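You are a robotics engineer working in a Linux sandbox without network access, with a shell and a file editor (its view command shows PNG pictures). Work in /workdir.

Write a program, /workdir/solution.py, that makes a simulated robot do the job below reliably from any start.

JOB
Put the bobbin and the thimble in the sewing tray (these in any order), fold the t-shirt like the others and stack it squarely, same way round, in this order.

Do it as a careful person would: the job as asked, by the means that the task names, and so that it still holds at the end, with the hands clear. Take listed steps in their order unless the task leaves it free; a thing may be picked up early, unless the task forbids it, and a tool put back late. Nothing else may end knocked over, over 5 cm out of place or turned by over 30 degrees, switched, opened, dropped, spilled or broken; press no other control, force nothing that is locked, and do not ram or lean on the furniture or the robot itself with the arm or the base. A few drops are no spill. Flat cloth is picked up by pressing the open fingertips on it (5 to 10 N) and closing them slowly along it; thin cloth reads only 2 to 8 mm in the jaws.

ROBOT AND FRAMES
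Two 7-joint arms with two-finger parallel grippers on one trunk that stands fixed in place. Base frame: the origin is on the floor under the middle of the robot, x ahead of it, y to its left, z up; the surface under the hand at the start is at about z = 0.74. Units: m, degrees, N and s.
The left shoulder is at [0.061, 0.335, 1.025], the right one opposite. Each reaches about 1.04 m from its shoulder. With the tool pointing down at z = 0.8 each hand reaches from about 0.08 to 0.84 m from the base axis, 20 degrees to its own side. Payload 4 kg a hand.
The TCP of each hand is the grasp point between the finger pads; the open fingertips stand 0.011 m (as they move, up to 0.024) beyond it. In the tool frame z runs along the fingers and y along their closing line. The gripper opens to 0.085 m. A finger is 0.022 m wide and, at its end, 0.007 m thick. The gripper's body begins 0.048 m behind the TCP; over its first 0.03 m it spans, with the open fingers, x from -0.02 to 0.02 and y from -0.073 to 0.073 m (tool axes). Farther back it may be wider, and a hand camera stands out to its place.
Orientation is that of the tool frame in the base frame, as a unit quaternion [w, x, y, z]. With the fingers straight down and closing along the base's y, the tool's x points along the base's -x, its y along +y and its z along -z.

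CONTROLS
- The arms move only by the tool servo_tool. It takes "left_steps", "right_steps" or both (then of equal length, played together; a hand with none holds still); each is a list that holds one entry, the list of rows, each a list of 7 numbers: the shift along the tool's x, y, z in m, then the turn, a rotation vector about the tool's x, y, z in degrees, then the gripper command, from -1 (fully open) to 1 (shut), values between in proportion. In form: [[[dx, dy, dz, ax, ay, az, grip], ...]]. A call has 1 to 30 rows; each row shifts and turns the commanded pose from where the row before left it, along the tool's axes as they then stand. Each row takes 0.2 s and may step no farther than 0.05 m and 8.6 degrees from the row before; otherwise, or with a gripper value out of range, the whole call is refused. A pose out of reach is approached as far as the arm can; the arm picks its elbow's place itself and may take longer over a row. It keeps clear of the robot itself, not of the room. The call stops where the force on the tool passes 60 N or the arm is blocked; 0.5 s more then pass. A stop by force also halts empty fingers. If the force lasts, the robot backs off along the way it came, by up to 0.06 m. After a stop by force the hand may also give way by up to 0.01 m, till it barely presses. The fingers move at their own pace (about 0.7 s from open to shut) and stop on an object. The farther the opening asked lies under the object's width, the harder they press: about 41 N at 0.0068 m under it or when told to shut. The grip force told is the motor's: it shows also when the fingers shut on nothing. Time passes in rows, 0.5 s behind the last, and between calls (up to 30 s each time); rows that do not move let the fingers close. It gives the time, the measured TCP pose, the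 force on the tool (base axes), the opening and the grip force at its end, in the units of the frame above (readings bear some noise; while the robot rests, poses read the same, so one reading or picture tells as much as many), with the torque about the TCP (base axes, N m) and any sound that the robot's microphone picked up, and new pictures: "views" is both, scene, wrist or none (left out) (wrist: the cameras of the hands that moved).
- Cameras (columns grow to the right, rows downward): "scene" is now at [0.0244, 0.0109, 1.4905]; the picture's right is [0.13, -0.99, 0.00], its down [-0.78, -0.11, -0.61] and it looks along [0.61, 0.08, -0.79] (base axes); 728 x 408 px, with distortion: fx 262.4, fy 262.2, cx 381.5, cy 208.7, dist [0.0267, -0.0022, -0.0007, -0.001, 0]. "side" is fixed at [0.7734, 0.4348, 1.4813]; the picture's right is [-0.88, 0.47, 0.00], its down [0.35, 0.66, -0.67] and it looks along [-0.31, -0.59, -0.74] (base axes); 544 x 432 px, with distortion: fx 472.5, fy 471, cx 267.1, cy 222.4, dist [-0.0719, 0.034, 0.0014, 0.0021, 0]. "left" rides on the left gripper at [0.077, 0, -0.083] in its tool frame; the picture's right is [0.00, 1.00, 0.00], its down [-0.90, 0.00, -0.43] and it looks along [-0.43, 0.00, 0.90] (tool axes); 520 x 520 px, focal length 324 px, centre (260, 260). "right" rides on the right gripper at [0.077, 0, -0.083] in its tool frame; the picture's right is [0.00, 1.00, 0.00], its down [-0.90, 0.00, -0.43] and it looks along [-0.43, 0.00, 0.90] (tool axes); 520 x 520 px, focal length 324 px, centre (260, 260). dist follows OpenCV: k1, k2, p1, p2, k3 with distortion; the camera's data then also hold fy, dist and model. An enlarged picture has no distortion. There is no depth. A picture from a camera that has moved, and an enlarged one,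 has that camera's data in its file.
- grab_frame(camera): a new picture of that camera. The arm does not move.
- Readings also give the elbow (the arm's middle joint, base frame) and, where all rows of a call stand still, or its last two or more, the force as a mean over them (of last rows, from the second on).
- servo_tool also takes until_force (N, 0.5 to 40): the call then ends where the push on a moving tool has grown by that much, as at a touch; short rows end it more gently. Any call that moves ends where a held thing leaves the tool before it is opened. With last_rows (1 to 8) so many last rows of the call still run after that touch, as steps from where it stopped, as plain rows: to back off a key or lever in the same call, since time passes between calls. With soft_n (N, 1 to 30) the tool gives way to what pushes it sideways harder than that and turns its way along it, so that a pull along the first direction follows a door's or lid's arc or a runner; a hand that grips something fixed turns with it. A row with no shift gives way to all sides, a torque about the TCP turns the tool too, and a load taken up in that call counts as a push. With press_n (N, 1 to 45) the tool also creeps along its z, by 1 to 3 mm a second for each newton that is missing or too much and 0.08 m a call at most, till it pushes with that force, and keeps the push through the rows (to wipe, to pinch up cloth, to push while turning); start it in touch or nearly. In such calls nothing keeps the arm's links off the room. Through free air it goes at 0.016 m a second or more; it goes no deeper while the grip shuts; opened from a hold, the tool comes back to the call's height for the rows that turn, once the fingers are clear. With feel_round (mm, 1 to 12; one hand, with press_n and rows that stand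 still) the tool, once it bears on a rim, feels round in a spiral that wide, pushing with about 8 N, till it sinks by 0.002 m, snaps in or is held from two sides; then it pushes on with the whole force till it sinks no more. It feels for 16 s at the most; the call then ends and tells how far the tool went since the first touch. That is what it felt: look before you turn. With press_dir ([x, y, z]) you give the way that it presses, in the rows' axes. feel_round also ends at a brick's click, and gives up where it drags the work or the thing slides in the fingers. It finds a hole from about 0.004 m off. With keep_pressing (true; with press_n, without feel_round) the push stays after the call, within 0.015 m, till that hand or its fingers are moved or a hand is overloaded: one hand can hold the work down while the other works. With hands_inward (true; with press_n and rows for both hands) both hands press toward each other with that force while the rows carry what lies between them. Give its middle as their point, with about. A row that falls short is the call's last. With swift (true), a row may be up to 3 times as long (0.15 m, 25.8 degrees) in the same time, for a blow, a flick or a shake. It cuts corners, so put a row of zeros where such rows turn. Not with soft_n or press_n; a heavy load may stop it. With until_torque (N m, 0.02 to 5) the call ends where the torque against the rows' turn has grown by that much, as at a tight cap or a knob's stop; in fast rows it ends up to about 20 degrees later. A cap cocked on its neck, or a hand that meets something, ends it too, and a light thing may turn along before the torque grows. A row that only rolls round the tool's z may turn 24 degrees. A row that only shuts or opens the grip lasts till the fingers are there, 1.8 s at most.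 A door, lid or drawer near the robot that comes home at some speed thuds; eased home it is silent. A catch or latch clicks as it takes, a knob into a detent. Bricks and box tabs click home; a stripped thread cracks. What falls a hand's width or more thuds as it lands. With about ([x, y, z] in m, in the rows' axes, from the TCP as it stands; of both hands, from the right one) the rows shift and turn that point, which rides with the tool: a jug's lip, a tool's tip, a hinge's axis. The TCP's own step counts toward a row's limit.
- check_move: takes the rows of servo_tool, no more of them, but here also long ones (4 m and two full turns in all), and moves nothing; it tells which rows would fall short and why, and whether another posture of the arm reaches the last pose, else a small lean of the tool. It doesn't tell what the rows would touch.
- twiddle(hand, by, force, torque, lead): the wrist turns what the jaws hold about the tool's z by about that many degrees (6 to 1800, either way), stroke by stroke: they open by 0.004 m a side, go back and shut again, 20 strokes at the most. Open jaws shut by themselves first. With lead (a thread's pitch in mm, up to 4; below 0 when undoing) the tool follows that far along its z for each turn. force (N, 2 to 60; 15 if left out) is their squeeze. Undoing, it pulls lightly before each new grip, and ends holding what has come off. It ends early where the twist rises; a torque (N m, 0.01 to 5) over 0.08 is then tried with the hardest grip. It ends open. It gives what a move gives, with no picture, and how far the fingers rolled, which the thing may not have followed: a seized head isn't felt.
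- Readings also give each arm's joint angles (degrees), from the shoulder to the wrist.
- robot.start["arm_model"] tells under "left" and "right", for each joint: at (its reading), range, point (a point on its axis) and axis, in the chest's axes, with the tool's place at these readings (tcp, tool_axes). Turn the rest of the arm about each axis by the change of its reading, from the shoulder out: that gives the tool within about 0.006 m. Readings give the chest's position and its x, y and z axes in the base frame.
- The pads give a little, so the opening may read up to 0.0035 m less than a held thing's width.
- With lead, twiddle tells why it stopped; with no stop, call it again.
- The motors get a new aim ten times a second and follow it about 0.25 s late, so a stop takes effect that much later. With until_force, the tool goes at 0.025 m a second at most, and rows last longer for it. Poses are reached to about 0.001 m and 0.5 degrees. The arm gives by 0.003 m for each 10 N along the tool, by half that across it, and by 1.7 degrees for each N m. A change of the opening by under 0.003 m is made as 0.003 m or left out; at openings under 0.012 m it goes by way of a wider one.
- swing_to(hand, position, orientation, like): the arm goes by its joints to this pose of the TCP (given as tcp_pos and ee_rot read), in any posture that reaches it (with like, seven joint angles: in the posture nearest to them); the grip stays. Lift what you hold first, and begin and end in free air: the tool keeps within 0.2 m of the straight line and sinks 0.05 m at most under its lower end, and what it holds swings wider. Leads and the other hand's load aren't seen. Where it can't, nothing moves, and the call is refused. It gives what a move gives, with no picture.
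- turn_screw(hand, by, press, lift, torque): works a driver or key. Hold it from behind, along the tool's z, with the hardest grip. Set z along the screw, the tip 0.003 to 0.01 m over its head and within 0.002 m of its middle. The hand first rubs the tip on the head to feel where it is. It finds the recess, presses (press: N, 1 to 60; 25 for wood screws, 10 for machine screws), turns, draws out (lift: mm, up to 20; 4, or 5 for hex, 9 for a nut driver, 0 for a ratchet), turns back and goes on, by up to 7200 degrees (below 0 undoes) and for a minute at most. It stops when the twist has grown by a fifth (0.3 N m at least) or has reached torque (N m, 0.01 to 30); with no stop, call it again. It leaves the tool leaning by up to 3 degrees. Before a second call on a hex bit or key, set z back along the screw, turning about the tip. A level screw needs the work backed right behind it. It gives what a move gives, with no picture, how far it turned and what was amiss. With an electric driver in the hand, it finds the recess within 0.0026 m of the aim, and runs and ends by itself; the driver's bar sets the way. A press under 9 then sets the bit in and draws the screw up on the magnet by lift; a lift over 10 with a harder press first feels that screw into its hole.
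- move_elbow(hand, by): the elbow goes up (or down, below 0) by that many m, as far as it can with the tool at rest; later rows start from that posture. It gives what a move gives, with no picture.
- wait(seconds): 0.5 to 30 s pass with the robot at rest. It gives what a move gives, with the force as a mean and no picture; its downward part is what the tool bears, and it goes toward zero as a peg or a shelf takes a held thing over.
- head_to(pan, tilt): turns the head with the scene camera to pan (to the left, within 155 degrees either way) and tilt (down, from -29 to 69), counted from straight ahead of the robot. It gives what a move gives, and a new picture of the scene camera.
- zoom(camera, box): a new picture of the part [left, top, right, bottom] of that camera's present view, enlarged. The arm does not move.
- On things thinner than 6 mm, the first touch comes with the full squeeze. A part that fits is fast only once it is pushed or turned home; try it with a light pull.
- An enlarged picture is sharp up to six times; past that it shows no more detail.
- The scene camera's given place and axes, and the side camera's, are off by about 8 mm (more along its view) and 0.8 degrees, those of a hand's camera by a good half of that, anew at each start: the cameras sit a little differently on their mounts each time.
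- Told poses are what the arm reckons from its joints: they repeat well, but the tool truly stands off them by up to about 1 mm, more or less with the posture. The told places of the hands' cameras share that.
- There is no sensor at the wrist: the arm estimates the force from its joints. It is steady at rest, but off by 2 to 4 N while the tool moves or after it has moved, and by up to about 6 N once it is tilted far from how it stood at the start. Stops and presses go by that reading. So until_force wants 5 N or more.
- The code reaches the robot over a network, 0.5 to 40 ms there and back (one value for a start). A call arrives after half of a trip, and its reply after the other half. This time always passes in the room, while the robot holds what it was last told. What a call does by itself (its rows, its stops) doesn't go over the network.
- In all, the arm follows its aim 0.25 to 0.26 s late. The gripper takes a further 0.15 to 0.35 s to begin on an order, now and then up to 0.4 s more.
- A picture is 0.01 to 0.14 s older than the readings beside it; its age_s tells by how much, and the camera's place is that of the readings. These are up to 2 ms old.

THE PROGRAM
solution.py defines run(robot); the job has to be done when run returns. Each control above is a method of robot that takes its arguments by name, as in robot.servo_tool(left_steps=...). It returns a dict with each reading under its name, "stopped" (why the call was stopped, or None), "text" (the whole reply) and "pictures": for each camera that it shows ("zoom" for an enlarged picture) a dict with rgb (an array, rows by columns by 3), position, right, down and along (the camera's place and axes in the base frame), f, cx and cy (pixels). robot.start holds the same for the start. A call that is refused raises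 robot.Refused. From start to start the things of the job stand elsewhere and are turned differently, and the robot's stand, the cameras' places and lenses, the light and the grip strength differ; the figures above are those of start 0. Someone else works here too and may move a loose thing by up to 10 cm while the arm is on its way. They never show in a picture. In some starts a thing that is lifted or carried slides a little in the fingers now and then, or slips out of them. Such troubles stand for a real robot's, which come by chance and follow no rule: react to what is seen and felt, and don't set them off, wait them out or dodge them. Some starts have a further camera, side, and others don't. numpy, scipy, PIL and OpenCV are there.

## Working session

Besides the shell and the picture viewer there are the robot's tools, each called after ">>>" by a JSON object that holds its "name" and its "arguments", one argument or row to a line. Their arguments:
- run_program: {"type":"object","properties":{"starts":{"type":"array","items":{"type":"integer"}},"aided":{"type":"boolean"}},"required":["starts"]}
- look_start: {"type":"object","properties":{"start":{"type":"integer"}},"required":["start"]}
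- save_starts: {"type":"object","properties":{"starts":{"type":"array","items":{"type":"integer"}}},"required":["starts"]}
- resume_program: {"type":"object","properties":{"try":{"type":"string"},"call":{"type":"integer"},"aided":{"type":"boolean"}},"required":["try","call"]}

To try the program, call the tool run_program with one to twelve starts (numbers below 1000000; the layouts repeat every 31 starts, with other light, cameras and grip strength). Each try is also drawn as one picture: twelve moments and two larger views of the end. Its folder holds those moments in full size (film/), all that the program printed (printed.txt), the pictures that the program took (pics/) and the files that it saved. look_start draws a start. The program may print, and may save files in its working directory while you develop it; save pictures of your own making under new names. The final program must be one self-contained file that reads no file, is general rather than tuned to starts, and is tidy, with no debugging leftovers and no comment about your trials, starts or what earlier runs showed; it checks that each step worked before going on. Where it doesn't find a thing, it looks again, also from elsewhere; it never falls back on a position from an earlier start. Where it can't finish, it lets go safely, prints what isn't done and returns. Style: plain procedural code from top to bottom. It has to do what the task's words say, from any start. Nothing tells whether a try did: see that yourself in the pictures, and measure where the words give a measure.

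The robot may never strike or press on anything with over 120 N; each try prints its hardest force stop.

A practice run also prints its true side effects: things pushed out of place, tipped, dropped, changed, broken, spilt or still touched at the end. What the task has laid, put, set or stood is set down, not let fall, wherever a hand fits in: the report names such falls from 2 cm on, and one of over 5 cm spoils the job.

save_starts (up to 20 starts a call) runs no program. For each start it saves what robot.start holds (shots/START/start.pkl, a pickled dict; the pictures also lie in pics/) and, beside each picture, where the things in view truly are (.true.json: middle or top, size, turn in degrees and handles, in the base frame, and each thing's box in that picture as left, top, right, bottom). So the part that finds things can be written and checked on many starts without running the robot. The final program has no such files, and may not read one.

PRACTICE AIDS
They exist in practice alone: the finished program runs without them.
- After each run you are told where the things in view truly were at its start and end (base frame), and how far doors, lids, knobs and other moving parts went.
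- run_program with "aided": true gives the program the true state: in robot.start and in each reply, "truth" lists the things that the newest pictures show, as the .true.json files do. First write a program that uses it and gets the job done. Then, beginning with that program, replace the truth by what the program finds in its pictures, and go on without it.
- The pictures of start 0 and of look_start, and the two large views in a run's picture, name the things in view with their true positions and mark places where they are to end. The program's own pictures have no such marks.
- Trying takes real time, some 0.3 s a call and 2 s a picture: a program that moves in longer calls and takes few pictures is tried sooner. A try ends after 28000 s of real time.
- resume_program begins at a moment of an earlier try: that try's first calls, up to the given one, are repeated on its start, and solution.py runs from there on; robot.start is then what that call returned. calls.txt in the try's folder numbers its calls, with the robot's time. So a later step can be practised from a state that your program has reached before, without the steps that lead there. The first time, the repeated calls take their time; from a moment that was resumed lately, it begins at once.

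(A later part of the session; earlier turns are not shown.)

```bash
cd /workdir; cat src/e_shirt.py
```

```text
# ---------------------------------------------------------------- seeing the shirt

# The flat shirt's outline in shirt coordinates: across from its middle line, and up from its hem.
HALF_SHIRT = np.array([(0.117, 0), (0.121, 0.1), (0.128, 0.188), (0.165, 0.18), (0.206, 0.238), (0.12, 0.295), (0.046, 0.326), (0.018, 0.315)])
SHIRT = np.vstack([HALF_SHIRT, HALF_SHIRT[::-1] * [-1, 1]])
HEM_CORNER, SLEEVE_TIP = HALF_SHIRT[0], HALF_SHIRT[4]
SHIRT_MIDDLE = np.array([0, 0.16])

# A "lie" tells how the shirt lies: where the middle of its hem is, and the direction of its collar.


def placed(points, origin, angle):
    """Shirt coordinates on the table."""
    points = np.asarray(points, float)
    return origin + points[..., :1] * heading(angle - 90) + points[..., 1:2] * heading(angle)


def unplaced(points, origin, angle):
    return (points - origin) @ np.array([heading(angle - 90), heading(angle)]).T


def along_edges(polygon, gap=0.003):
    ends = np.roll(polygon, -1, 0)
    return np.vstack([between(a, b, max(int(norm(b - a) / gap), 1)) for a, b in zip(polygon, ends)])


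def shirt_outline(views, near, level, on_pile=False):
    """The outline of the largest piece of cloth near that place, anticlockwise in steps of 1 mm, or None."""
    grid = grid_round(near, 0.33, 0.001)
    cloth = agreed(views, "cloth", at_height(grid, level)) > 0.5 if views else np.zeros(grid.shape[:2], bool)
    cloth &= on_table(grid, 0.05) > 0
    if not on_pile:
        hidden = True
        for view in views:
            gaps = [box_gap(behind(view, grid, level, height), state["pile"]) for height in (0.005, PILE_HEIGHT)]
            hidden &= (np.minimum(*gaps) < 0.006) | np.isnan(sample(view, "cloth", at_height(grid, level)))
        cloth &= ~hidden
    cloth = cv2.morphologyEx(cloth.astype(np.uint8), cv2.MORPH_OPEN, np.ones((4, 4) if on_pile else (5, 5)))
    outlines = [o for o in cv2.findContours(cloth, cv2.RETR_EXTERNAL, cv2.CHAIN_APPROX_NONE)[0] if cv2.contourArea(o) > 5000]
    if not outlines:
        return None
    columns, rows = max(outlines, key=cv2.contourArea)[:, 0].T
    points = ndimage.gaussian_filter1d(grid[rows, columns], 1.2, axis=0, mode="wrap")
    if cv2.contourArea(points.astype(np.float32), oriented=True) < 0:
        points = points[::-1]
    run = np.r_[0, np.cumsum(norm(np.diff(points, axis=0)))]
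    return np.stack([np.interp(np.arange(0, run[-1], 0.001), run, values) for values in points.T], -1)


def see_shirt(robot, near, angle, distance, level, on_pile=False):
    """Looks at the shirt from both sides of that direction, and from elsewhere if need be. Gives outline and views."""
    for wider in (0.0, 0.1, 0.2):
        views = []
        for side in (-1, 1):
            way = side * heading(angle + 450 * wider)
            views += look(robot, near + (0.03 + wider) * way, distance, angle, -12 * way)
        outline = shirt_outline(views, near, level, on_pile)
        if outline is not None:
            return outline, views
    raise GiveUp("the shirt is not to be seen")


def fit_shape(shape, outline, lie=None):
    """Lays the shape's points on the outline, from the given lie or else from all round. Gives the lie and how far
    each point is from the outline."""
    tree, fits = cKDTree(outline), []
    starts = [lie] if lie else [(outline.mean(0) - placed(shape.mean(0), 0, a), a) for a in np.arange(0.0, 360.0, 30.0)]
    for origin, angle in starts:
        for _ in range(40):
            points = placed(shape, origin, angle)
            misses, nearest = tree.query(points)
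            weights = 1 / (1 + (misses / (2 * np.median(misses) + 0.001)) ** 2)
            a, b = np.average(points, 0, weights), np.average(outline[nearest], 0, weights)
            p, q = points - a, outline[nearest] - b
            change = np.degrees(np.arctan2(weights @ (p[:, 0] * q[:, 1] - p[:, 1] * q[:, 0]), weights @ (p * q).sum(1)))
            origin, angle = placed(origin - a, b, change + 90), angle + change
        fits.append((misses.mean() + cKDTree(points).query(outline[::3])[0].mean(), (origin, wrap(angle)), misses))
    return min(fits, key=lambda fit: fit[0])[1:]


def corners_of(outline, span=18):
    """The outline's outward corners, sharpest first: how far it turns there, its tip and its two edges' directions."""
    back, ahead = np.roll(outline, span, 0) - outline, np.roll(outline, -span, 0) - outline
    turns = wrap(bearing(ahead) - bearing(-back))
    peaks = np.nonzero((turns == ndimage.maximum_filter1d(turns, 2 * span, mode="wrap")) & (turns > 35))[0]
    corners = []
    for i in peaks[np.argsort(-turns[peaks])]:
        edges = [bearing(outline[(i + way * (span + 4)) % len(outline)] - outline[(i + way * 4) % len(outline)]) for way in (-1, 1)]
        corners.append((turns[i], outline[i], edges))
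    return corners


# A "bite" is a place to pinch an edge: the middle between the open fingers, the direction out of the cloth, and the
# opening. The outer finger comes down just beside the cloth.

def bite_at(outline, point, outward, width, deeper=0.0):
    local = unplaced(outline, point, outward)
    near = (abs(local[:, 0]) < 0.005) & (abs(local[:, 1]) < 0.035)
    edge = local[near, 1][np.argsort(abs(local[near, 1]))[:10]].mean() if near.any() else 0.0
    return point + (edge + 0.003 - deeper - width / 2) * heading(outward), outward, width


def corner_bites(outline, corner, width, inset, deeper=0.0):
    """The bites on the two edges of a corner."""
    _, tip, edges = corner
    return [bite_at(outline, tip + inset * heading(edge), edge + way, width, deeper) for edge, way in zip(edges, (90, -90))]


def crowding(bite):
    """A cost for a bite whose outer finger comes down close to the tray or the pile."""
    place, outward, width = bite
    finger = place + (width / 2 + 0.005) * heading(outward) + np.outer([-0.011, 0.011], heading(outward + 90))
    return 1500 * max(0.015 - min(box_gap(finger, state[name]).min() for name in ("tray", "pile")), 0)


def seen_closer(views, outline, corner):
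    """The outline and the corner as the camera nearest to that corner shows them."""
    view = min(views, key=lambda view: norm(view["position"][:2] - corner[1]))
    own = shirt_outline([view], outline.mean(0), 0.003)
    same = [other for other in corners_of(own) if norm(other[1] - corner[1]) < 0.012] if own is not None else []
    return (own, same[0]) if same else (outline, corner)


# ---------------------------------------------------------------- holding cloth

HOLDING = 0.00135            # the least opening of fingers that have cloth between them


def pinch(robot, hand, where, bite, force=7):
    """Presses the open fingers on the cloth and shuts them; after a miss, again a little farther in."""
    _, outward, width = bite
    for attempt in range(3):
        if attempt:
            width, where = width + 0.005, where - np.r_[0.005 * heading(outward), 0, 0, 0, 0]
            hold_still(robot, {hand: width})
            glide(robot, {hand: [raised(here(hand), 0.015), raised(where, 0.015), where]}, 0.02)
        hold_still(robot, {hand: width}, 2, press_n=force + 2 * attempt)
        hold_still(robot, {hand: 0}, press_n=force + 2 * attempt)
        trace("pinch", hand, here(hand), opening(hand), state["now"][hand + "_grip_force"])  #D
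        if opening(hand) >= HOLDING:
            return True
    return False


def taking_keys(bite, first, away, height):
    """The four keys by which one of two hands comes to its bite: the first hand pinches at key 1, the second at
    key 3, and each keeps off in the direction away meanwhile."""
    place, outward, _ = bite
    yaw, aside = outward + 90, place + 0.05 * away
    if first:
        return [key(place, 0.11, yaw, LOOSE), key(place, height, yaw, PINCH),
                key(place, height + 0.006, yaw, LOOSE), key(place, height + 0.006, yaw, LOOSE)]
    return [key(aside, 0.14, yaw, FREE), key(aside, 0.12, yaw, FREE), key(place, 0.06, yaw, LOOSE), key(place, height, yaw, PINCH)]


def take_cloth(robot, route, bites, burrowing=()):
    """Sets out on a route that begins with the taking keys, and pinches. A burrowing hand comes in low from beside
    its bite, under what overhangs it. Gives the route's spots, or None after a miss."""
    spots = set_out(robot, route)
    hold_still(robot, {hand: bites[hand][route[3][hand]][2] for hand in spots})
    for hand, (first, last) in zip(spots, ((1, 2), (2, 4))):
        where = spots[hand][last - 1]
        lean = norm(where[4:])
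        where[:3] += np.r_[0.007 * where[4:] / max(lean, 15), 0.011 * np.sin(np.radians(lean))]
        bite = bites[hand][route[3][hand]]
        beside = np.r_[0.014 * (hand in burrowing) * heading(bite[1]), 0, 0, 0, 0]
        coming = np.array([raised(beside, 0.03), raised(beside, 0.002 if hand in burrowing else 0.01)])
        legs = {h: np.insert(way, -1, way[-1] + coming * (h == hand), 0) for h, way in stretch_of(spots, first, last).items()}
        if glide(robot, legs) or here(hand)[2] > where[2] + 0.02 or not pinch(robot, hand, where, bite):
            let_go(robot, spots)
            return None
    return spots


def carry(robot, goals, step=0.03):
    """Moves hands that hold cloth; tells whether all still do at the end."""
    stopped = glide(robot, goals, step)
    trace("carry", stopped, [opening(hand) for hand in goals])  #D
    return not stopped and all(opening(hand) > HOLDING / 2 for hand in goals)


def let_go(robot, hands, onward=None, width=0.02):
    """Opens the fingers a little and leaves by the given spots, or else straight up."""
    hold_still(robot, {hand: width for hand in hands})
    glide(robot, onward or {hand: [raised(here(hand), max(TABLE_Z + 0.1 - here(hand)[2], 0.02))] for hand in hands}, 0.025)
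    hold_still(robot, {hand: 0.06 for hand in hands})


def leaving_keys(last, comb=None):
    """Back along the fingers or else low along the level vector comb, to lay the pinched edge down; then up."""
    back = drawn_back(last, 0.025) if comb is None else raised(last, T("combup", 0.01)) + np.r_[comb, np.zeros(7)]
    return [back, np.r_[back[:2], back[2] + 0.11, back[3:6], FREE]]


def folding_keys(hand, start, lie, side, yaw, lean):
    """The keys that carry the sleeve (left hand) or the hem's corner (right hand) from its place in the flat shirt
    over onto the back, and leave it there."""
    mirror, heights = {"left": (T("sum_s", 0.18), T("hs", (0.06, 0.072, 0.048, 0.028))), "right": (T("sum_h", 0.15), T("hh", (0.03, 0.04, 0.03, 0.016)))}[hand]
    across, up = unplaced(start, *lie)
    end, outward = placed((side * mirror - across, up), *lie), side * heading(lie[1] - 90)
    keys = [key(start + (end - start) * share, height, yaw, give, part * lean * outward) for height, (share, part, give) in
            zip(heights, ((0.25, 0.15, STEADY), (0.5, 0.45, STEADY), (0.8, 0.85, STEADY), (1, 1, FIRM)))]
    return keys + leaving_keys(keys[-1])


# ---------------------------------------------------------------- laying the shirt out

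GRIPS = np.array([(-0.194, 0.239), (-0.106, 0.011)])      # where a sleeve and the hem below it are held
OVERSHOOT = np.array([(0.024, 0), (0.01, 0)])             # how much farther off than these the shirt comes to lie
HANG = 0.395                 # height of the hands from which the shirt just reaches the table


def free_room(points, overhang=0.0):
    """How far the points lie inside the free part of the table."""
    return np.minimum.reduce([on_table(points, overhang), on_table(points, None) - 0.04, clutter_gap(points),
                              box_gap(points, state["tray"]), box_gap(points, state["pile"])])


def choose_lies():
    """Lies that have room for the shirt within good reach, the best first. The near sleeve needs no table under it."""
    angle = state["table"][0]
    centres = grid_round(state["middle"], 0.45, 0.007).reshape(-1, 2)
    centres = centres[(on_table(centres) > 0.09) & (free_room(centres) > 0.09)]
    rim, fits = np.maximum(along_edges(SHIRT, 0.015), [-0.125, 0]) - SHIRT_MIDDLE, []
    rim = np.vstack([rim, 0.6 * rim[::4]])
    for a in angle + np.arange(45.0, 136.0, 5.0):
        points = placed(rim, centres[:, None], a)
        room = free_room(points, np.maximum(-rim[:, 0] - 0.085, 0)).min(1)
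        dragged = free_room(points[:, rim[:, 0] > 0] + 0.25 * rim[rim[:, 0] > 0, :1] * heading(a - 80)).min(1)
        start = placed(GRIPS - SHIRT_MIDDLE, centres[:, None], a) + (HANG + 0.04) * heading(a - 80)
        swept = np.minimum(on_table(start, None) - 0.04, clutter_gap(start) - 0.05).min(1)
        far = [norm(placed(point - SHIRT_MIDDLE, centres, a) - shoulder(hand)) for hand, point in zip(HANDS, (SLEEVE_TIP, HEM_CORNER))]
        hem = norm(placed((0.06, 0) - SHIRT_MIDDLE, centres, a) - shoulder("left"))
        near = norm(placed(GRIPS - SHIRT_MIDDLE, centres[:, None], a)).min(1)
        cost = 100 * np.maximum(0.012 - room, 0) + 20 * np.maximum(0.03 - room, 0) + 400 * np.maximum(-room, 0)
        cost -= 60 * np.minimum(swept, 0) + 60 * np.minimum(dragged, 0)
        cost += sum((np.maximum(reach - 0.68, 0) / 0.12) ** 2 for reach in far + [hem])
        cost += (np.maximum(T("near", 0.32) - near, 0) / 0.05) ** 2 + ((a - angle - 90) / 30) ** 2
        best = cost.argmin()
        fits.append((cost[best], centres[best] - 0.16 * heading(a), a, room[best], dragged[best], swept[best]))
    fits.sort(key=lambda fit: fit[0])
    trace("lies", fits[0])  #D
    return [fit[1:3] for fit in fits[:5]]


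def plan_laying(bites, lie):
    """A way that takes the shirt by a sleeve and the hem below it, lets it hang out, lays it down toward the robot
    and folds the side that it holds onto the back."""
    places = np.array([bites[hand][0][0] for hand in HANDS])
    line, middle = bearing(places[0] - places[1]), places.mean(0)
    ends = placed(GRIPS - OVERSHOOT, *lie)
    halfway = heading(line + wrap(bearing(ends[0] - ends[1]) - line) / 2)
    far = heading(lie[1] - 80)
    lower = ends @ far - (ends @ far).min()
    drag, options = T("drag", 0.04), {}
    for i, (hand, side, outward) in enumerate(zip(HANDS, (1, -1), (33, 90))):
        keys = taking_keys(bites[hand][0], i == 0, side * heading(line), 0.004)
        yaw, top, turned = keys[0][3], HANG - lower[i], wrap(lie[1] + outward - bites[hand][0][1])
        keys += [key(middle + side * 0.47 * norm(ends[0] - ends[1]) * halfway - 0.04 * far, 0.19, yaw + turned / 2, LOOSE),
                 key(middle + ends[i] - ends.mean(0), top + 0.03, yaw + turned, FREE),
                 key(ends[i] + (top + drag) * far, top + 0.02, yaw + turned, FREE),
                 key(ends[i] + (top + drag * 0.6) * far, top, yaw + turned, FREE)]
        for height in (0.2, 0.11, 0.035):
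            hanging = max(height - lower[i], 0)
            keys.append(key(ends[i] + (hanging * (1 if height > 0.05 else 0.5) + drag * 0.6 * height / HANG) * far, 0.01 + hanging, yaw + turned, LOOSE if height > 0.05 else STEADY))
        options[hand] = [(0, keys + folding_keys(hand, placed(GRIPS[i], *lie), lie, -1, yaw + turned, 45))]
    return plan(options)


def lay_out(robot, route, bites):
    spots = take_cloth(robot, route, bites, ["left"])
    if spots is None:
        return
    if carry(robot, stretch_of(spots, 4, 7), 0.04):
        note(robot.wait(seconds=3.5))
        if carry(robot, stretch_of(spots, 7, 11), 0.026) and carry(robot, stretch_of(spots, 11, 15), 0.02):
            return let_go(robot, HANDS, stretch_of(spots, 15))
    glide(robot, stretch_of(spots, 10, 11), 0.03)
    let_go(robot, HANDS)


def spread_shirt(robot):
    """Gets the shirt to lie flat on its front with its near side folded in. Gives its lie and outline."""
    lies = choose_lies()
    near, rim = state["heap"], along_edges(SHIRT)
    rim = rim[rim[:, 0] > -0.055]
    for attempt in range(4):
        outline, views = see_shirt(robot, near, state["table"][0] + 90, 0.3, 0.003)
        corners = corners_of(outline)
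        pairs = [(a, b) for a, b in itertools.permutations(corners[:5], 2)
                 if (a[1] - b[1]) @ heading(state["table"][0] + 90) > 0 and norm(a[1] - b[1]) > 0.12]
        if not pairs:
            raise GiveUp("the shirt shows no corners to take it by")
        pair = max(pairs, key=lambda pair: pair[0][0] + pair[1][0] - 300 * (pair[0][1] + pair[1][1]) @ heading(state["table"][0]))
        trace_top("heap", views, outline, [c[1] for c in pair], [c[0] for c in corners])  #D
        bites = {hand: corner_bites(*seen_closer(views, outline, corner), *sizes)[:1]
                 for hand, corner, sizes in zip(HANDS, pair, ((0.02, 0.011, 0.0015), (0.028, 0.013, 0.0)))}
        for lie in lies:
            route = plan_laying(bites, lie)
            trace_route("lay", route)  #D
            if route[0] < UNSAFE:
                break
        lay_out(robot, route, bites)
        outline, views = see_shirt(robot, placed(SHIRT_MIDDLE + (0.05, 0), *lie), lie[1], 0.4, 0.004)
        lie, misses = fit_shape(rim, outline, lie)
        trace_top("side-1", views, outline, placed(rim, *lie), (lie, misses.mean(), misses.max(), widths_of(outline, lie, np.arange(0.02, 0.3, 0.045)).T))  #D
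        if misses.mean() < 0.012:
            return lie, outline
        near = outline.mean(0)
    raise GiveUp("the shirt would not lie flat")
```

```bash
cd /workdir; cat src/e_zfold.py; cat src/f_run.py; cat dev/hooks.py; cat dev/var.py
```

```text
# ---------------------------------------------------------------- folding

SCOOP_LEAN = 55.0            # how far the hand leans to slide a finger under the folded shirt


def pat(robot, pats, height):
    """Presses the cloth down to that height with the open fingertips. Each pat is a place, the direction of the line
    through both fingers and their opening."""
    routes = []
    for hand in sorted(HANDS, key=lambda h: norm(pats[0][0] - shoulder(h))):
        keys = [key(place, height + up, direction + 90, give) for place, direction, _ in pats
                for up, give in ((0.045, FIRM), (0, PINCH), (0.045, FIRM))]
        routes.append(plan({hand: [(0, [raised(keys[0], 0.05)] + keys + [raised(keys[-1], 0.05)])]}))
        if routes[-1][0] < 10:
            break
    route = min(routes, key=lambda route: route[0])
    trace("pat", route[0], route[3])  #D
    if route[0] >= UNSAFE:
        return
    (hand, way), = set_out(robot, route).items()
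    for i, (_, _, width) in enumerate(pats):
        above, down, up = way[3 * i + 1:3 * i + 4]
        down[2] += tip_beyond_tcp(width) - TIP + 0.011 * np.sin(np.radians(norm(down[4:])))
        state["grip"][hand] = grip_for(width)
        glide(robot, {hand: [above, raised(down, 0.015)]}, 0.02)
        glide(robot, {hand: [raised(down, -0.004)]}, 0.005, until_force=T("patn", 9))
        glide(robot, {hand: [up]})
    glide(robot, {hand: way[-1:]})


def fold_side(robot, lie, outline, side):
    """Folds one side of the shirt, with its sleeve, onto the back."""
    corners, bites, starts = corners_of(outline), {}, {}
    for hand, point, edges in zip(HANDS, (SLEEVE_TIP, HEM_CORNER), (((-126, -35), (147, 57)), ((90, 0), (180, -90)))):
        flat = placed(point * [side, 1], *lie)
        tip = min(corners, key=lambda c: norm(c[1] - flat) - 0.0002 * c[0])[1]
        if norm(tip - flat) > 0.06:
            return False
        bites[hand] = [bite_at(outline, tip + 0.013 * heading(lie[1] + side * (along - 90)), lie[1] + side * (outward - 90), T("w1", 0.028)) for along, outward in edges]
        starts[hand] = [bite[0] + flat - tip for bite in bites[hand]]
    for lean in (45, 25):
        options = {hand: [] for hand in HANDS}
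        for hand, away in zip(HANDS, (1, -1)):
            for bite, start, cost in zip(bites[hand], starts[hand], (0, T("opt1", 8) if hand == "left" else 15)):
                keys = taking_keys(bite, hand == "left", away * heading(lie[1]), 0.004)
                yaw = keys[0][3]
                options[hand].append((cost + crowding(bite), keys + [key(start, 0.016, yaw, STEADY)] + folding_keys(hand, start, lie, side, yaw, lean)))
        route = plan(options)
        trace_route("side", route, bites)  #D
        if route[0] < UNSAFE:
            break
    spots = take_cloth(robot, route, bites)
    if spots is None:
        return False
    done = carry(robot, stretch_of(spots, 4, 9), 0.02)
    let_go(robot, HANDS, stretch_of(spots, 9) if done else None)
    return done


def widths_of(outline, lie, rows):
    """Where the cloth ends on either side, at these distances up from the hem."""
    local = unplaced(outline, *lie)
    bands = [local[abs(local[:, 1] - row) < 0.005, 0] for row in rows]
    return np.array([(band.min(), band.max()) if len(band) else (0.0, 0.0) for band in bands])


def squared_up(outline, lie):
    """The lie that runs up the middle of a folded piece from its lower end, and the piece's length and width."""
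    ups = unplaced(outline, *lie)[:, 1]
    rows = np.arange(ups.min() + 0.03, ups.max() - 0.035, 0.005)
    widths = widths_of(outline, lie, rows)
    slope, offset = np.polyfit(rows, widths.mean(1), 1)
    lie = placed((offset, 0), *lie), lie[1] - np.degrees(slope)
    local = unplaced(outline, *lie)
    ends = local[abs(abs(local[:, 0]) - 0.04) < 0.018, 1]
    low, high = np.median(ends[ends < rows.mean()]), np.percentile(ends[ends > rows.mean()], 75)
    return (placed((0, low), *lie), lie[1]), high - low, np.diff(widths).mean()


def fold_sides(robot, lie, outline):
    """Folds the shirt to a strip. Gives its lie and outline."""
    rim = along_edges(SHIRT)
    rim = rim[abs(rim[:, 0]) < 0.055]
    for _ in range(3):
        fold_side(robot, lie, outline, 1)
        outline, views = see_shirt(robot, placed(SHIRT_MIDDLE, *lie), lie[1], 0.4, 0.006)
        widths = widths_of(outline, lie, np.arange(0.02, 0.3, 0.045))
        trace_top("side1", views, outline, placed(rim, *lie), (lie, widths.T))  #D
        if widths.max() < 0.12:
            return lie, outline
    raise GiveUp("the shirt's side would not fold")


def plan_slide(lie, goal, length):
    """A way that presses open fingertips on the folded shirt and slides it to the goal; a strip takes both hands."""
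    low, turned = 0.008 + tip_beyond_tcp(0.08) - TIP, wrap(goal[1] - lie[1])
    start, end = placed((0, length / 2), *lie), placed((0, length / 2), *goal)

    def options(along):
        stops = [(start + (end - start) * share + along * heading(lie[1] + turned * share), turned * share) for share in np.linspace(0, 1, 4)]
        steps = [(*stops[0], 0.13, LOOSE)] + [(*stop, 0.0, (20, 22, 2.5)) for stop in stops] + [(*stops[-1], 0.12, LOOSE)]
        return [(abs(more) / 20, [key(place, low + up, lie[1] + more + angle, give) for place, angle, up, give in steps]) for more in (0, 45, -45, 90)]

    if length > 0.25:
        return plan({"left": options(0.085), "right": options(-0.085)})
    return min((plan({hand: options(0.0)}) for hand in HANDS), key=lambda route: route[0])


def slide(robot, route):
    spots = set_out(robot, route)
    hold_still(robot, {hand: 0.08 for hand in spots})
    glide(robot, {hand: [raised(way[1], 0.035)] for hand, way in spots.items()})
    for hand, way in spots.items():
        glide(robot, {hand: [raised(way[1], -0.012)]}, 0.005, until_force=6)
        rise = 0.011 * np.sin(np.radians(norm(way[1:5, 4:])))
        way[1:5, 2] = here(hand)[2] + rise - rise[0]
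    glide(robot, stretch_of(spots, 2, 5), 0.012, press_n=6)
    trace("slid", [here(hand) - way[4] for hand, way in spots.items()])  #D
    glide(robot, {hand: [raised(here(hand), 0.04), way[5]] for hand, way in spots.items()})


def scooping_lack(folds, angle):
    """By how much the right arm lacks room to come in low at each of these places, heading that way."""
    ends = np.array([spot(fold, 0.03, angle - 270, SCOOP_LEAN * heading(angle)) for fold in folds])
    first, joints = easy_pose("right", ends[len(ends) // 2])
    figures = margins("right", joints, between(np.broadcast_to(first, ends.shape), ends, 5))[0][:, -1]
    return np.maximum(1.5 - figures, 0).sum(1)


def better_lies(lie, length):
    """Lies to which the strip or the folded shirt can be slid and where the hands have room to go on, the best first."""
    start = placed((0, length / 2), *lie)
    grid = grid_round(start, 0.27, 0.015).reshape(-1, 2)
    grid = grid[free_room(grid) > 0.08]
    rim, fits = along_edges(np.array([(1, 1), (-1, 1), (-1, -1), (1, -1)]) * [0.078, length / 2], 0.025), []
    first = min(free_room(placed(rim, start, lie[1])).min() - 0.004, 0.005)
    for angle in state["table"][0] + np.arange(30, 145, 8.0):
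        turned = wrap(angle - lie[1])
        room = np.min([free_room(placed(rim, (start + (grid - start) * share)[:, None], lie[1] + turned * share)).min(1) - need
                       for share, need in ((0.25, first), (0.5, first), (0.75, first), (1, 0.01))], 0)
        centres = grid[room >= 0]
        if not len(centres):
            continue
        ends = centres - length / 2 * heading(angle)
        cost = 2 * scooping_lack(ends + (length - 0.17) * heading(angle), angle)
        if length > 0.25:
            cost = np.minimum(cost, 3)
            for hand, side in zip(HANDS, (-1, 1)):
                corner = placed((side * 0.06, 0), ends, angle)
                cost += 60 * np.maximum(norm(corner - shoulder(hand)) - 0.7, 0) + 400 * np.maximum(0.025 - free_room(corner - 0.01 * heading(angle)), 0)
        cost += norm(centres - start) / 0.1 + abs(turned) / 40
        fits.append((cost.min(), ends[cost.argmin()], angle))
    return [fit[1:] for fit in sorted(fits, key=lambda fit: fit[0])[:4]]


def see_folded(robot, lie, length):
    """Looks at the strip or the folded shirt. Gives its lie, from its lower end to its collar, its length and outline."""
    outline, views = see_shirt(robot, placed((0, length / 2), *lie), lie[1], 0.4 if length > 0.25 else 0.33, 0.006 if length > 0.25 else 0.013)
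    lie, length, width = squared_up(outline, lie)
    trace_top("strip" if length > 0.25 else "bundle", views, outline, [lie[0]], lie, length, width)  #D
    return lie, length, outline


def make_room(robot, planner, lie, length, outline, fair):
    """Plans the next step, and first slides the shirt to a better place if the step's cost here is more than fair.
    Gives the plan and the shirt's lie."""
    work = planner(lie, length, outline)
    if work[0][0] > fair:
        trace_route("first", work[0])  #D
        best = work[0][0] - 3, None, None
        for goal in better_lies(lie, length):
            cost = planner(goal, length, placed(unplaced(outline, *lie), *goal))[0][0]
            route = plan_slide(lie, goal, length) if cost < best[0] else None
            trace("goal", cost, goal, route and route[0])  #D
            if route and route[0] < UNSAFE and cost + route[0] / 10 < best[0]:
                best = cost + route[0] / 10, goal, route
            if best[0] < fair:
                break
        _, goal, route = best
        if route:
            trace_route("slide", route)  #D
            slide(robot, route)
            lie, length, outline = see_folded(robot, goal, length)
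            work = planner(lie, length, outline)
    return work, lie


def plan_hem(lie, length, outline):
    """A way that takes the hem with both hands and lays it below the collar. Also gives the bites."""
    up = heading(lie[1])
    options, bites = {}, {}
    for hand, side in zip(HANDS, (-1, 1)):
        edge = abs(widths_of(outline, lie, [0.02])[0, (side + 1) // 2])
        bites[hand] = [bite_at(outline, placed((side * across, along), *lie), lie[1] + 180 + side * turned, T("w2", 0.03))
                       for across, along, turned in ((edge - T("hin", 0.021), 0, 0), (edge - 0.012, 0.004, 40))]
        options[hand] = []
        for cost, bite in zip(T("hemcost", (0, 5)), bites[hand]):
            keys = taking_keys(bite, hand == "left", side * heading(lie[1] - 90), 0.008)
            across, along = unplaced(bite[0], *lie)
            start, end = bite[0], placed((across, length - T("short", 0.028) - along), *lie)
            yaw, lean = keys[0][3], -35 * up
            keys += [key(start + (end - start) * share, height, yaw, STEADY, part * lean)
                     for share, height, part in ((0.2, 0.068, 0), (0.5, 0.11, 0.3), (0.82, 0.08, 0.8), (1, 0.026, 1))]
            options[hand].append((cost + crowding(bite), keys + leaving_keys(keys[-1], 0.02 * up)))
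    return plan(options), bites


def fold_hem(robot, lie, outline):
    """Folds the strip's lower half up over its upper half. Gives the lie, length and outline of the folded shirt."""
    lie, length, _ = squared_up(outline, lie)
    (route, bites), lie = make_room(robot, plan_hem, lie, length, outline, T("fair", 12))
    trace_route("hem", route, bites)  #D
    spots = take_cloth(robot, route, bites)
    if spots is not None:
        done = carry(robot, stretch_of(spots, 4, 8), 0.025)
        let_go(robot, HANDS, stretch_of(spots, 8) if done else None)
    return see_folded(robot, (placed((0, length - 0.17), *lie), lie[1]), 0.17)


# ---------------------------------------------------------------- stacking

def plan_stacking(lie, length, outline):
    """A way that slides one finger under the fold, lifts the shirt by it and lays it, turned over, on the pile."""
    centre, angle, size = state["pile"]
    up, forward = heading(lie[1]), heading(angle)
    yaw, turned = lie[1] + 90, wrap(angle - lie[1] - 180)
    under, tilt = T("under", 0.03), SCOOP_LEAN
    held = under + 0.011
    hang = length - held + 0.015
    ahead, above = 0.025 * np.cos(np.radians(tilt)), 0.027 * np.sin(np.radians(tilt)) - 0.001
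    keys = [key(lie[0] + (along + ahead) * up, height + above, yaw, give, part * tilt * up)
            for along, height, give, part in ((-0.012, 0.08, FIRM, 0.8), (-0.012, 0.006, (1, 2, 2), 1), (under, 0, (1, 2, 2), 1))]
    over = lie[0] + (length - 0.03) * up
    land, end, low = size[0] / 2 + T("land", 0.008), held - length / 2 + T("end", -0.004), T("low3", 0.028)
    keys += [key(lie[0] + (held + 0.025) * up, 0.085, yaw, LOOSE, tilt / 2 * up), key(over, hang + 0.015, yaw, LOOSE)]
    keys += [key(over + (centre + land * forward - over) * share, hang + 0.075, yaw + turned * share, FREE) for share in (0.2, 0.6)]
    lay = [(land, hang + 0.03, 0), (land - 0.005, hang - 0.005, 0.1)]
    lay += [(land + (end - land) * np.sin(a), low + (hang - 0.005 - low) * np.cos(a) ** 1.2, a / 1.57) for a in np.radians([30, 60, 90])]
    routes = []
    for lean in T("lean3", (45, 28, 10)):
        laying = [key(centre + along * forward, PILE_HEIGHT + height, yaw + turned, (3, 5, 20), part * lean * forward) for along, height, part in lay]
        routes.append(plan({"right": [((45 - lean) / 10, keys + laying + leaving_keys(laying[-1], -(under + 0.01) * forward))]}))
        if routes[-1][0] < 8:
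            break
    return min(routes, key=lambda route: route[0]), None


def stack(robot, lie, length, outline):
    """Takes the folded shirt by its fold and lays it on the pile, front up."""
    (route, _), _ = make_room(robot, plan_stacking, lie, length, outline, 12)
    trace_route("stack", route)  #D
    (hand, way), = set_out(robot, route).items()
    state["grip"][hand] = grip_for(0.04)
    glide(robot, {hand: way[1:2]}, 0.02)
    glide(robot, {hand: [raised(here(hand), -0.014)]}, 0.002, until_force=5)
    way[2, 2] = here(hand)[2] + 0.001
    glide(robot, {hand: way[2:3]}, 0.01)
    hold_still(robot, {hand: 0})
    trace("scooped", opening(hand), way[2])  #D
    done = opening(hand) > 0.003 and filmed(robot, {hand: way[3:8]}, 0.03, (0, 1, 3, 4))
    if done:
        hold_still(robot, {hand: 0}, 3)
        done = filmed(robot, {hand: way[8:12]}, 0.02, (1, 2, 3))
    let_go(robot, [hand], {hand: way[12:]} if done else None, T("open3", 0.03))
    return done


def smooth(robot):
    """Pats the shirt on the pile flat, from its middle to its fold."""
    centre, angle, _ = state["pile"]
    pat(robot, [(centre + along * heading(angle), angle + 90, width) for along, width in T("pats", ((0.0, 0.08), (-0.035, 0.03), (-0.035, 0.085), (-0.062, 0.03), (-0.062, 0.085)))], PILE_HEIGHT + 0.002)


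# ---------------------------------------------------------------- the job

def run(robot):
    begin(robot)
    trace_begin(robot)  #D
    try:
        views = survey(robot)
        state["heap"] = shirt_outline(views, state["middle"], 0.003).mean(0)
        left_out = put_parts_in_tray(robot, views)
        trace("left out", left_out)  #D
        if T("stop", 0): return  #D
        lie, outline = spread_shirt(robot)
        lie, outline = fold_sides(robot, lie, outline)
        lie, length, outline = fold_hem(robot, lie, outline)
        if length > 0.22: raise GiveUp("hem not folded")  #D
        stack(robot, lie, length, outline)
        trace_end(robot, "pre")  #D
        smooth(robot)
        trace_end(robot)  #D
        travel(robot, {})
    except GiveUp as reason:
        print("Not done:", reason)
        trace("GIVEUP", reason)  #D
    except Exception: trace(traceback.format_exc()); print("EXC")  #D
import time,os,sys,traceback,pickle
DRY=os.environ.get('DRY')
LOG=sys.stdout if DRY else open('log.txt','w')
np.set_printoptions(precision=3,suppress=True,linewidth=220)
TUNE={}
def T(n,d): return TUNE.get(n,d)
def fmt(a):
    if isinstance(a,(float,np.floating)): return '%.4g'%a
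    if isinstance(a,(list,tuple)): return '('+' '.join(fmt(x) for x in a)+')'
    return str(a).replace('\n','') if isinstance(a,np.ndarray) else str(a)
def trace(*a): print('%.0f'%state['now']['time'],*[fmt(x) for x in a],file=LOG,flush=True)
def thing(n,r=None):
    for t in (r or state['now']).get('truth',[]):
        if t['name']==n: return t
def trace_begin(robot):
    state['robot']=robot;state['t0']=time.time();state['n']=0;f=robot.start['pictures']['scene']['f']
    TUNE.update(variant(VAR.get(f,int(round(f*10))),f in VAR));trace('TUNE',TUNE)
def topview(v,c,r=0.26,res=0.001,h=0.006,marks=(),angle=0):
    g=grid_round((0,0),r,res)[::-1,::-1];g=c+g[...,:1]*heading(angle)+g[...,1:]*heading(angle+90)
    im=np.zeros(g.shape[:2]+(3,),np.uint8)
    for w in v[::-1]:
        p=project(w,at_height(g,h)).astype(np.float32);ok=np.isfinite(sample(w,'bright',at_height(g,h)))
        im[ok]=cv2.remap(w['rgb'][...,::-1].copy(),p[...,0],p[...,1],cv2.INTER_LINEAR)[ok]
    for pts,col in marks:
        pts=np.atleast_2d(pts)
        for q in pts:
            x,y=(q-c)@heading(angle),(q-c)@heading(angle+90);cv2.circle(im,(int(round((r-y)/res)),int(round((r-x)/res))),0 if len(pts)>30 else 3,col,-1)
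    return im
def dev_relief(views,c,r,res,angle=0,top=0.11):
    g=grid_round((0,0),r,res)[::-1,::-1];g=c+g[...,:1]*heading(angle)+g[...,1:]*heading(angle+90);L=np.arange(-0.002,top,0.002);S=[]
    for v in views:
        b=np.log(v['rgb'].astype(np.float32).sum(2)+20);v['fine']=np.where(np.isfinite(v['bright']),cv2.GaussianBlur(b,(0,0),0.8)-cv2.GaussianBlur(b,(0,0),4),np.nan).astype(np.float32)
    B=lambda x:cv2.GaussianBlur(x,(0,0),0.005/res)
    for l in L:
        p=[np.nan_to_num(sample(v,'fine',at_height(g,l))) for v in views]
        S.append(cv2.GaussianBlur(np.mean([B(a*b)/np.sqrt(B(a*a)*B(b*b)+1e-10) for a,b in itertools.combinations(p,2)],0),(0,0),1.5))
    return ndimage.median_filter(L[np.argmax(S,0)],5)
def heat(H,size): return cv2.resize(cv2.applyColorMap((np.clip(H/0.05,0,1)*255).astype(np.uint8),cv2.COLORMAP_TURBO),(size,size),interpolation=cv2.INTER_NEAREST)
def trace_survey(views):
    trace('mount',[np.r_[m[:3]*1000,np.degrees(m[3:])].round(1) for m in state['mount'].values()],'table',state['table'],[-o for n,o in state['walls']],'tray',state['tray'],'pile',state['pile'],'rest',[r[0] for r in state['rest'].values()])
    if DRY: return
    pickle.dump(({k:v for k,v in state.items() if k not in('robot','clutter','now')},[{k:v[k] for k in('camera','position')} for v in views]),open('state.pkl','wb'))
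    g,h=state['heights'];a=topview(views[::-1][2:]+views[-2:],state['middle'],0.8,0.003,0);cv2.imwrite('map.jpg',np.hstack([a,heat(h[::-1,::-1]/6,len(a))]))
def trace_top(tag,views,outline,marks,*more):
    t=thing('baby t-shirt');trace(tag,*more,'top',t and t['top_z'])
    if DRY: return
    c=(outline.max(0)+outline.min(0))/2;r=0.14 if tag in('heap','bundle') else 0.24;state['n']+=1
    a=topview(views,c,r,r/240,marks=[(outline[::2],(255,0,0)),(np.array(marks),(0,0,255))])
    cv2.imwrite('%s_%d.jpg'%(tag,state['n']),a);cv2.imwrite('%sH_%d.jpg'%(tag,state['n']),heat(H:=dev_relief(views,c,r,0.0015,top=0.07),len(a)))
    m=np.zeros(H.shape,np.uint8);cv2.fillPoly(m,[np.int32((r-(outline-c))[:,::-1]/0.0015)],1);trace('   relief',np.percentile(H[cv2.erode(m,np.ones((15,15)))>0],[5,50,90,99])*1000)
def trace_route(tag,route,bites=None):
    trace('route',tag,route[0],route[3],'real %.0f'%(time.time()-state['t0']),bites and [bites[h][route[3][h]][1] for h in bites])
    if route[0]>=UNSAFE or DRY and route[0]>15:
        hs=list(route[1]);c=np.array([route[1][h] for h in hs]);n=legs_of(c,0.05,12);w=cut(c,n);f=safety({h:w[i][None] for i,h in enumerate(hs)},{**{h:state['rest'][h][1] for h in HANDS},**route[2]})[0][0]
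        nm=[h[0]+'.'+x for h in hs for x in['reach']+['J%d'%j for j in range(1,8)]+['table','trunk','back','side'][:2+len(state['walls'])]+['clutter']];nm+=['arms']*99;leg=np.repeat(np.arange(1,len(n)+1),n)
        trace('worst',sorted({nm[j]:'%s %.1f@%d'%(nm[j],f[:,j].min(),leg[f[:,j].argmin()]) for j in np.argsort(-f.min(0)) if f[:,j].min()<0.2}.values()))
    for h,k in route[1].items(): trace('   ',h,' '.join('(%.0f,%.0f,%.0f)'%tuple(x[3:]) for x in k))
def trace_side(tag,lie):
    if DRY: return
    robot=state['robot'];c=(here('left')[:3]+here('right')[:3])/2-[0,0,0.17]
    for cam in('side','scene'):
        if cam not in robot.start['pictures']: continue
        v=view_of(robot.start,cam);u=project(v,c);h=0.24*v['lens'][0,0]/norm(c-v['position']);H,W=v['rgb'].shape[:2];h=min(h,H/2-1);u=np.clip(u,[h,h],[W-h,H-h])
        cv2.imwrite('%s_%s.jpg'%(tag,cam),robot.zoom(camera=cam,box=[int(u[0]-h),int(u[1]-h),int(u[0]+h),int(u[1]+h)])['pictures']['zoom']['rgb'][...,::-1])
def trace_end(robot,tag='end'):
    c,a,size=state['pile'];vs=[]
    for d in(a+90,a-90): vs+=look(robot,c,0.33,None,10*heading(d),'right')
    t=thing('baby t-shirt');trace('END',t and {k:t[k] for k in t if k in('corners','top_z','neck')},'real %.0f'%(time.time()-state['t0']))
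    if DRY: return
    box=along_edges(np.array([c+i*size[0]/2*heading(a)+j*size[1]/2*heading(a+90) for i,j in((1,1),(-1,1),(-1,-1),(1,-1))]),0.002)
    im=topview(vs[::-1],c,0.14,0.28/480,0.06,[(box,(255,0,0))],a);cv2.imwrite(tag+'.jpg',im);cv2.imwrite(tag+'H.jpg',heat(dev_relief(vs,c,0.14,0.0012,a)-0.04,len(im)))
JL=None if DRY else open('joints.txt','w')
def trace_note(r):
    if DRY: return
    print('%.1f'%r['time'],*[fmt(np.array(r[h+k],float).round(d)) for h in HANDS for k,d in(('_joint angles',0),('_tcp_pos',3),('_wrist_force',0),('_opening',4))],(r.get('stopped') or '')[:90],file=JL,flush=True)
    if r.get('stopped') and 'as much as was asked' not in r['stopped']: trace('STOP',r['stopped'][:110],*[np.array(r[h+'_joint angles']).round() for h in HANDS],*[np.array(r[h+'_wrist_force']).round() for h in HANDS])

def snap(robot,c,half=0.15):
    if DRY: return
    state['k']=state.get('k',0)+1
    for cam in('side','scene'):
        if cam not in robot.start['pictures']: continue
        v=view_of(robot.start,cam);u=project(v,c);h=half*v['lens'][0,0]/((c-v['position'])@v['axes'][:,2]);H,W=v['rgb'].shape[:2];h=min(h,H/2-1);u=np.clip(u,[h,h],[W-h,H-h])
        cv2.imwrite('m%s%02d.jpg'%(cam,state['k']),cv2.resize(robot.zoom(camera=cam,box=[int(u[0]-h),int(u[1]-h),int(u[0]+h),int(u[1]+h)])['pictures']['zoom']['rgb'][...,::-1],(400,400),interpolation=cv2.INTER_AREA))
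def filmed(robot,goals,step,at):
    if not T('film',0): return carry(robot,goals,step)
    first=0
    for k in at:
        ok=carry(robot,stretch_of(goals,first,k+1),step);first=k+1
        c=np.mean([here(h)[:3] for h in goals],0);c[2]=max(c[2]-0.06,0.78);snap(robot,c)
        if not ok: return ok
    return ok
VAR={262.4: 0, 246.0: 1, 338.5: 2, 279.4: 3, 302.6: 4, 293.9: 5, 248.2: 6, 290.3: 7, 271.1: 8, 330.5: 9, 287.3: 10, 326.0: 11}
def variant(v,known):
    return {'film':1,'under':[0.03,0.05][v%2],'w1':[0.021,0.028][v//2%2],'w2':[0.03,0.022,0.026][v//4%3]}
```

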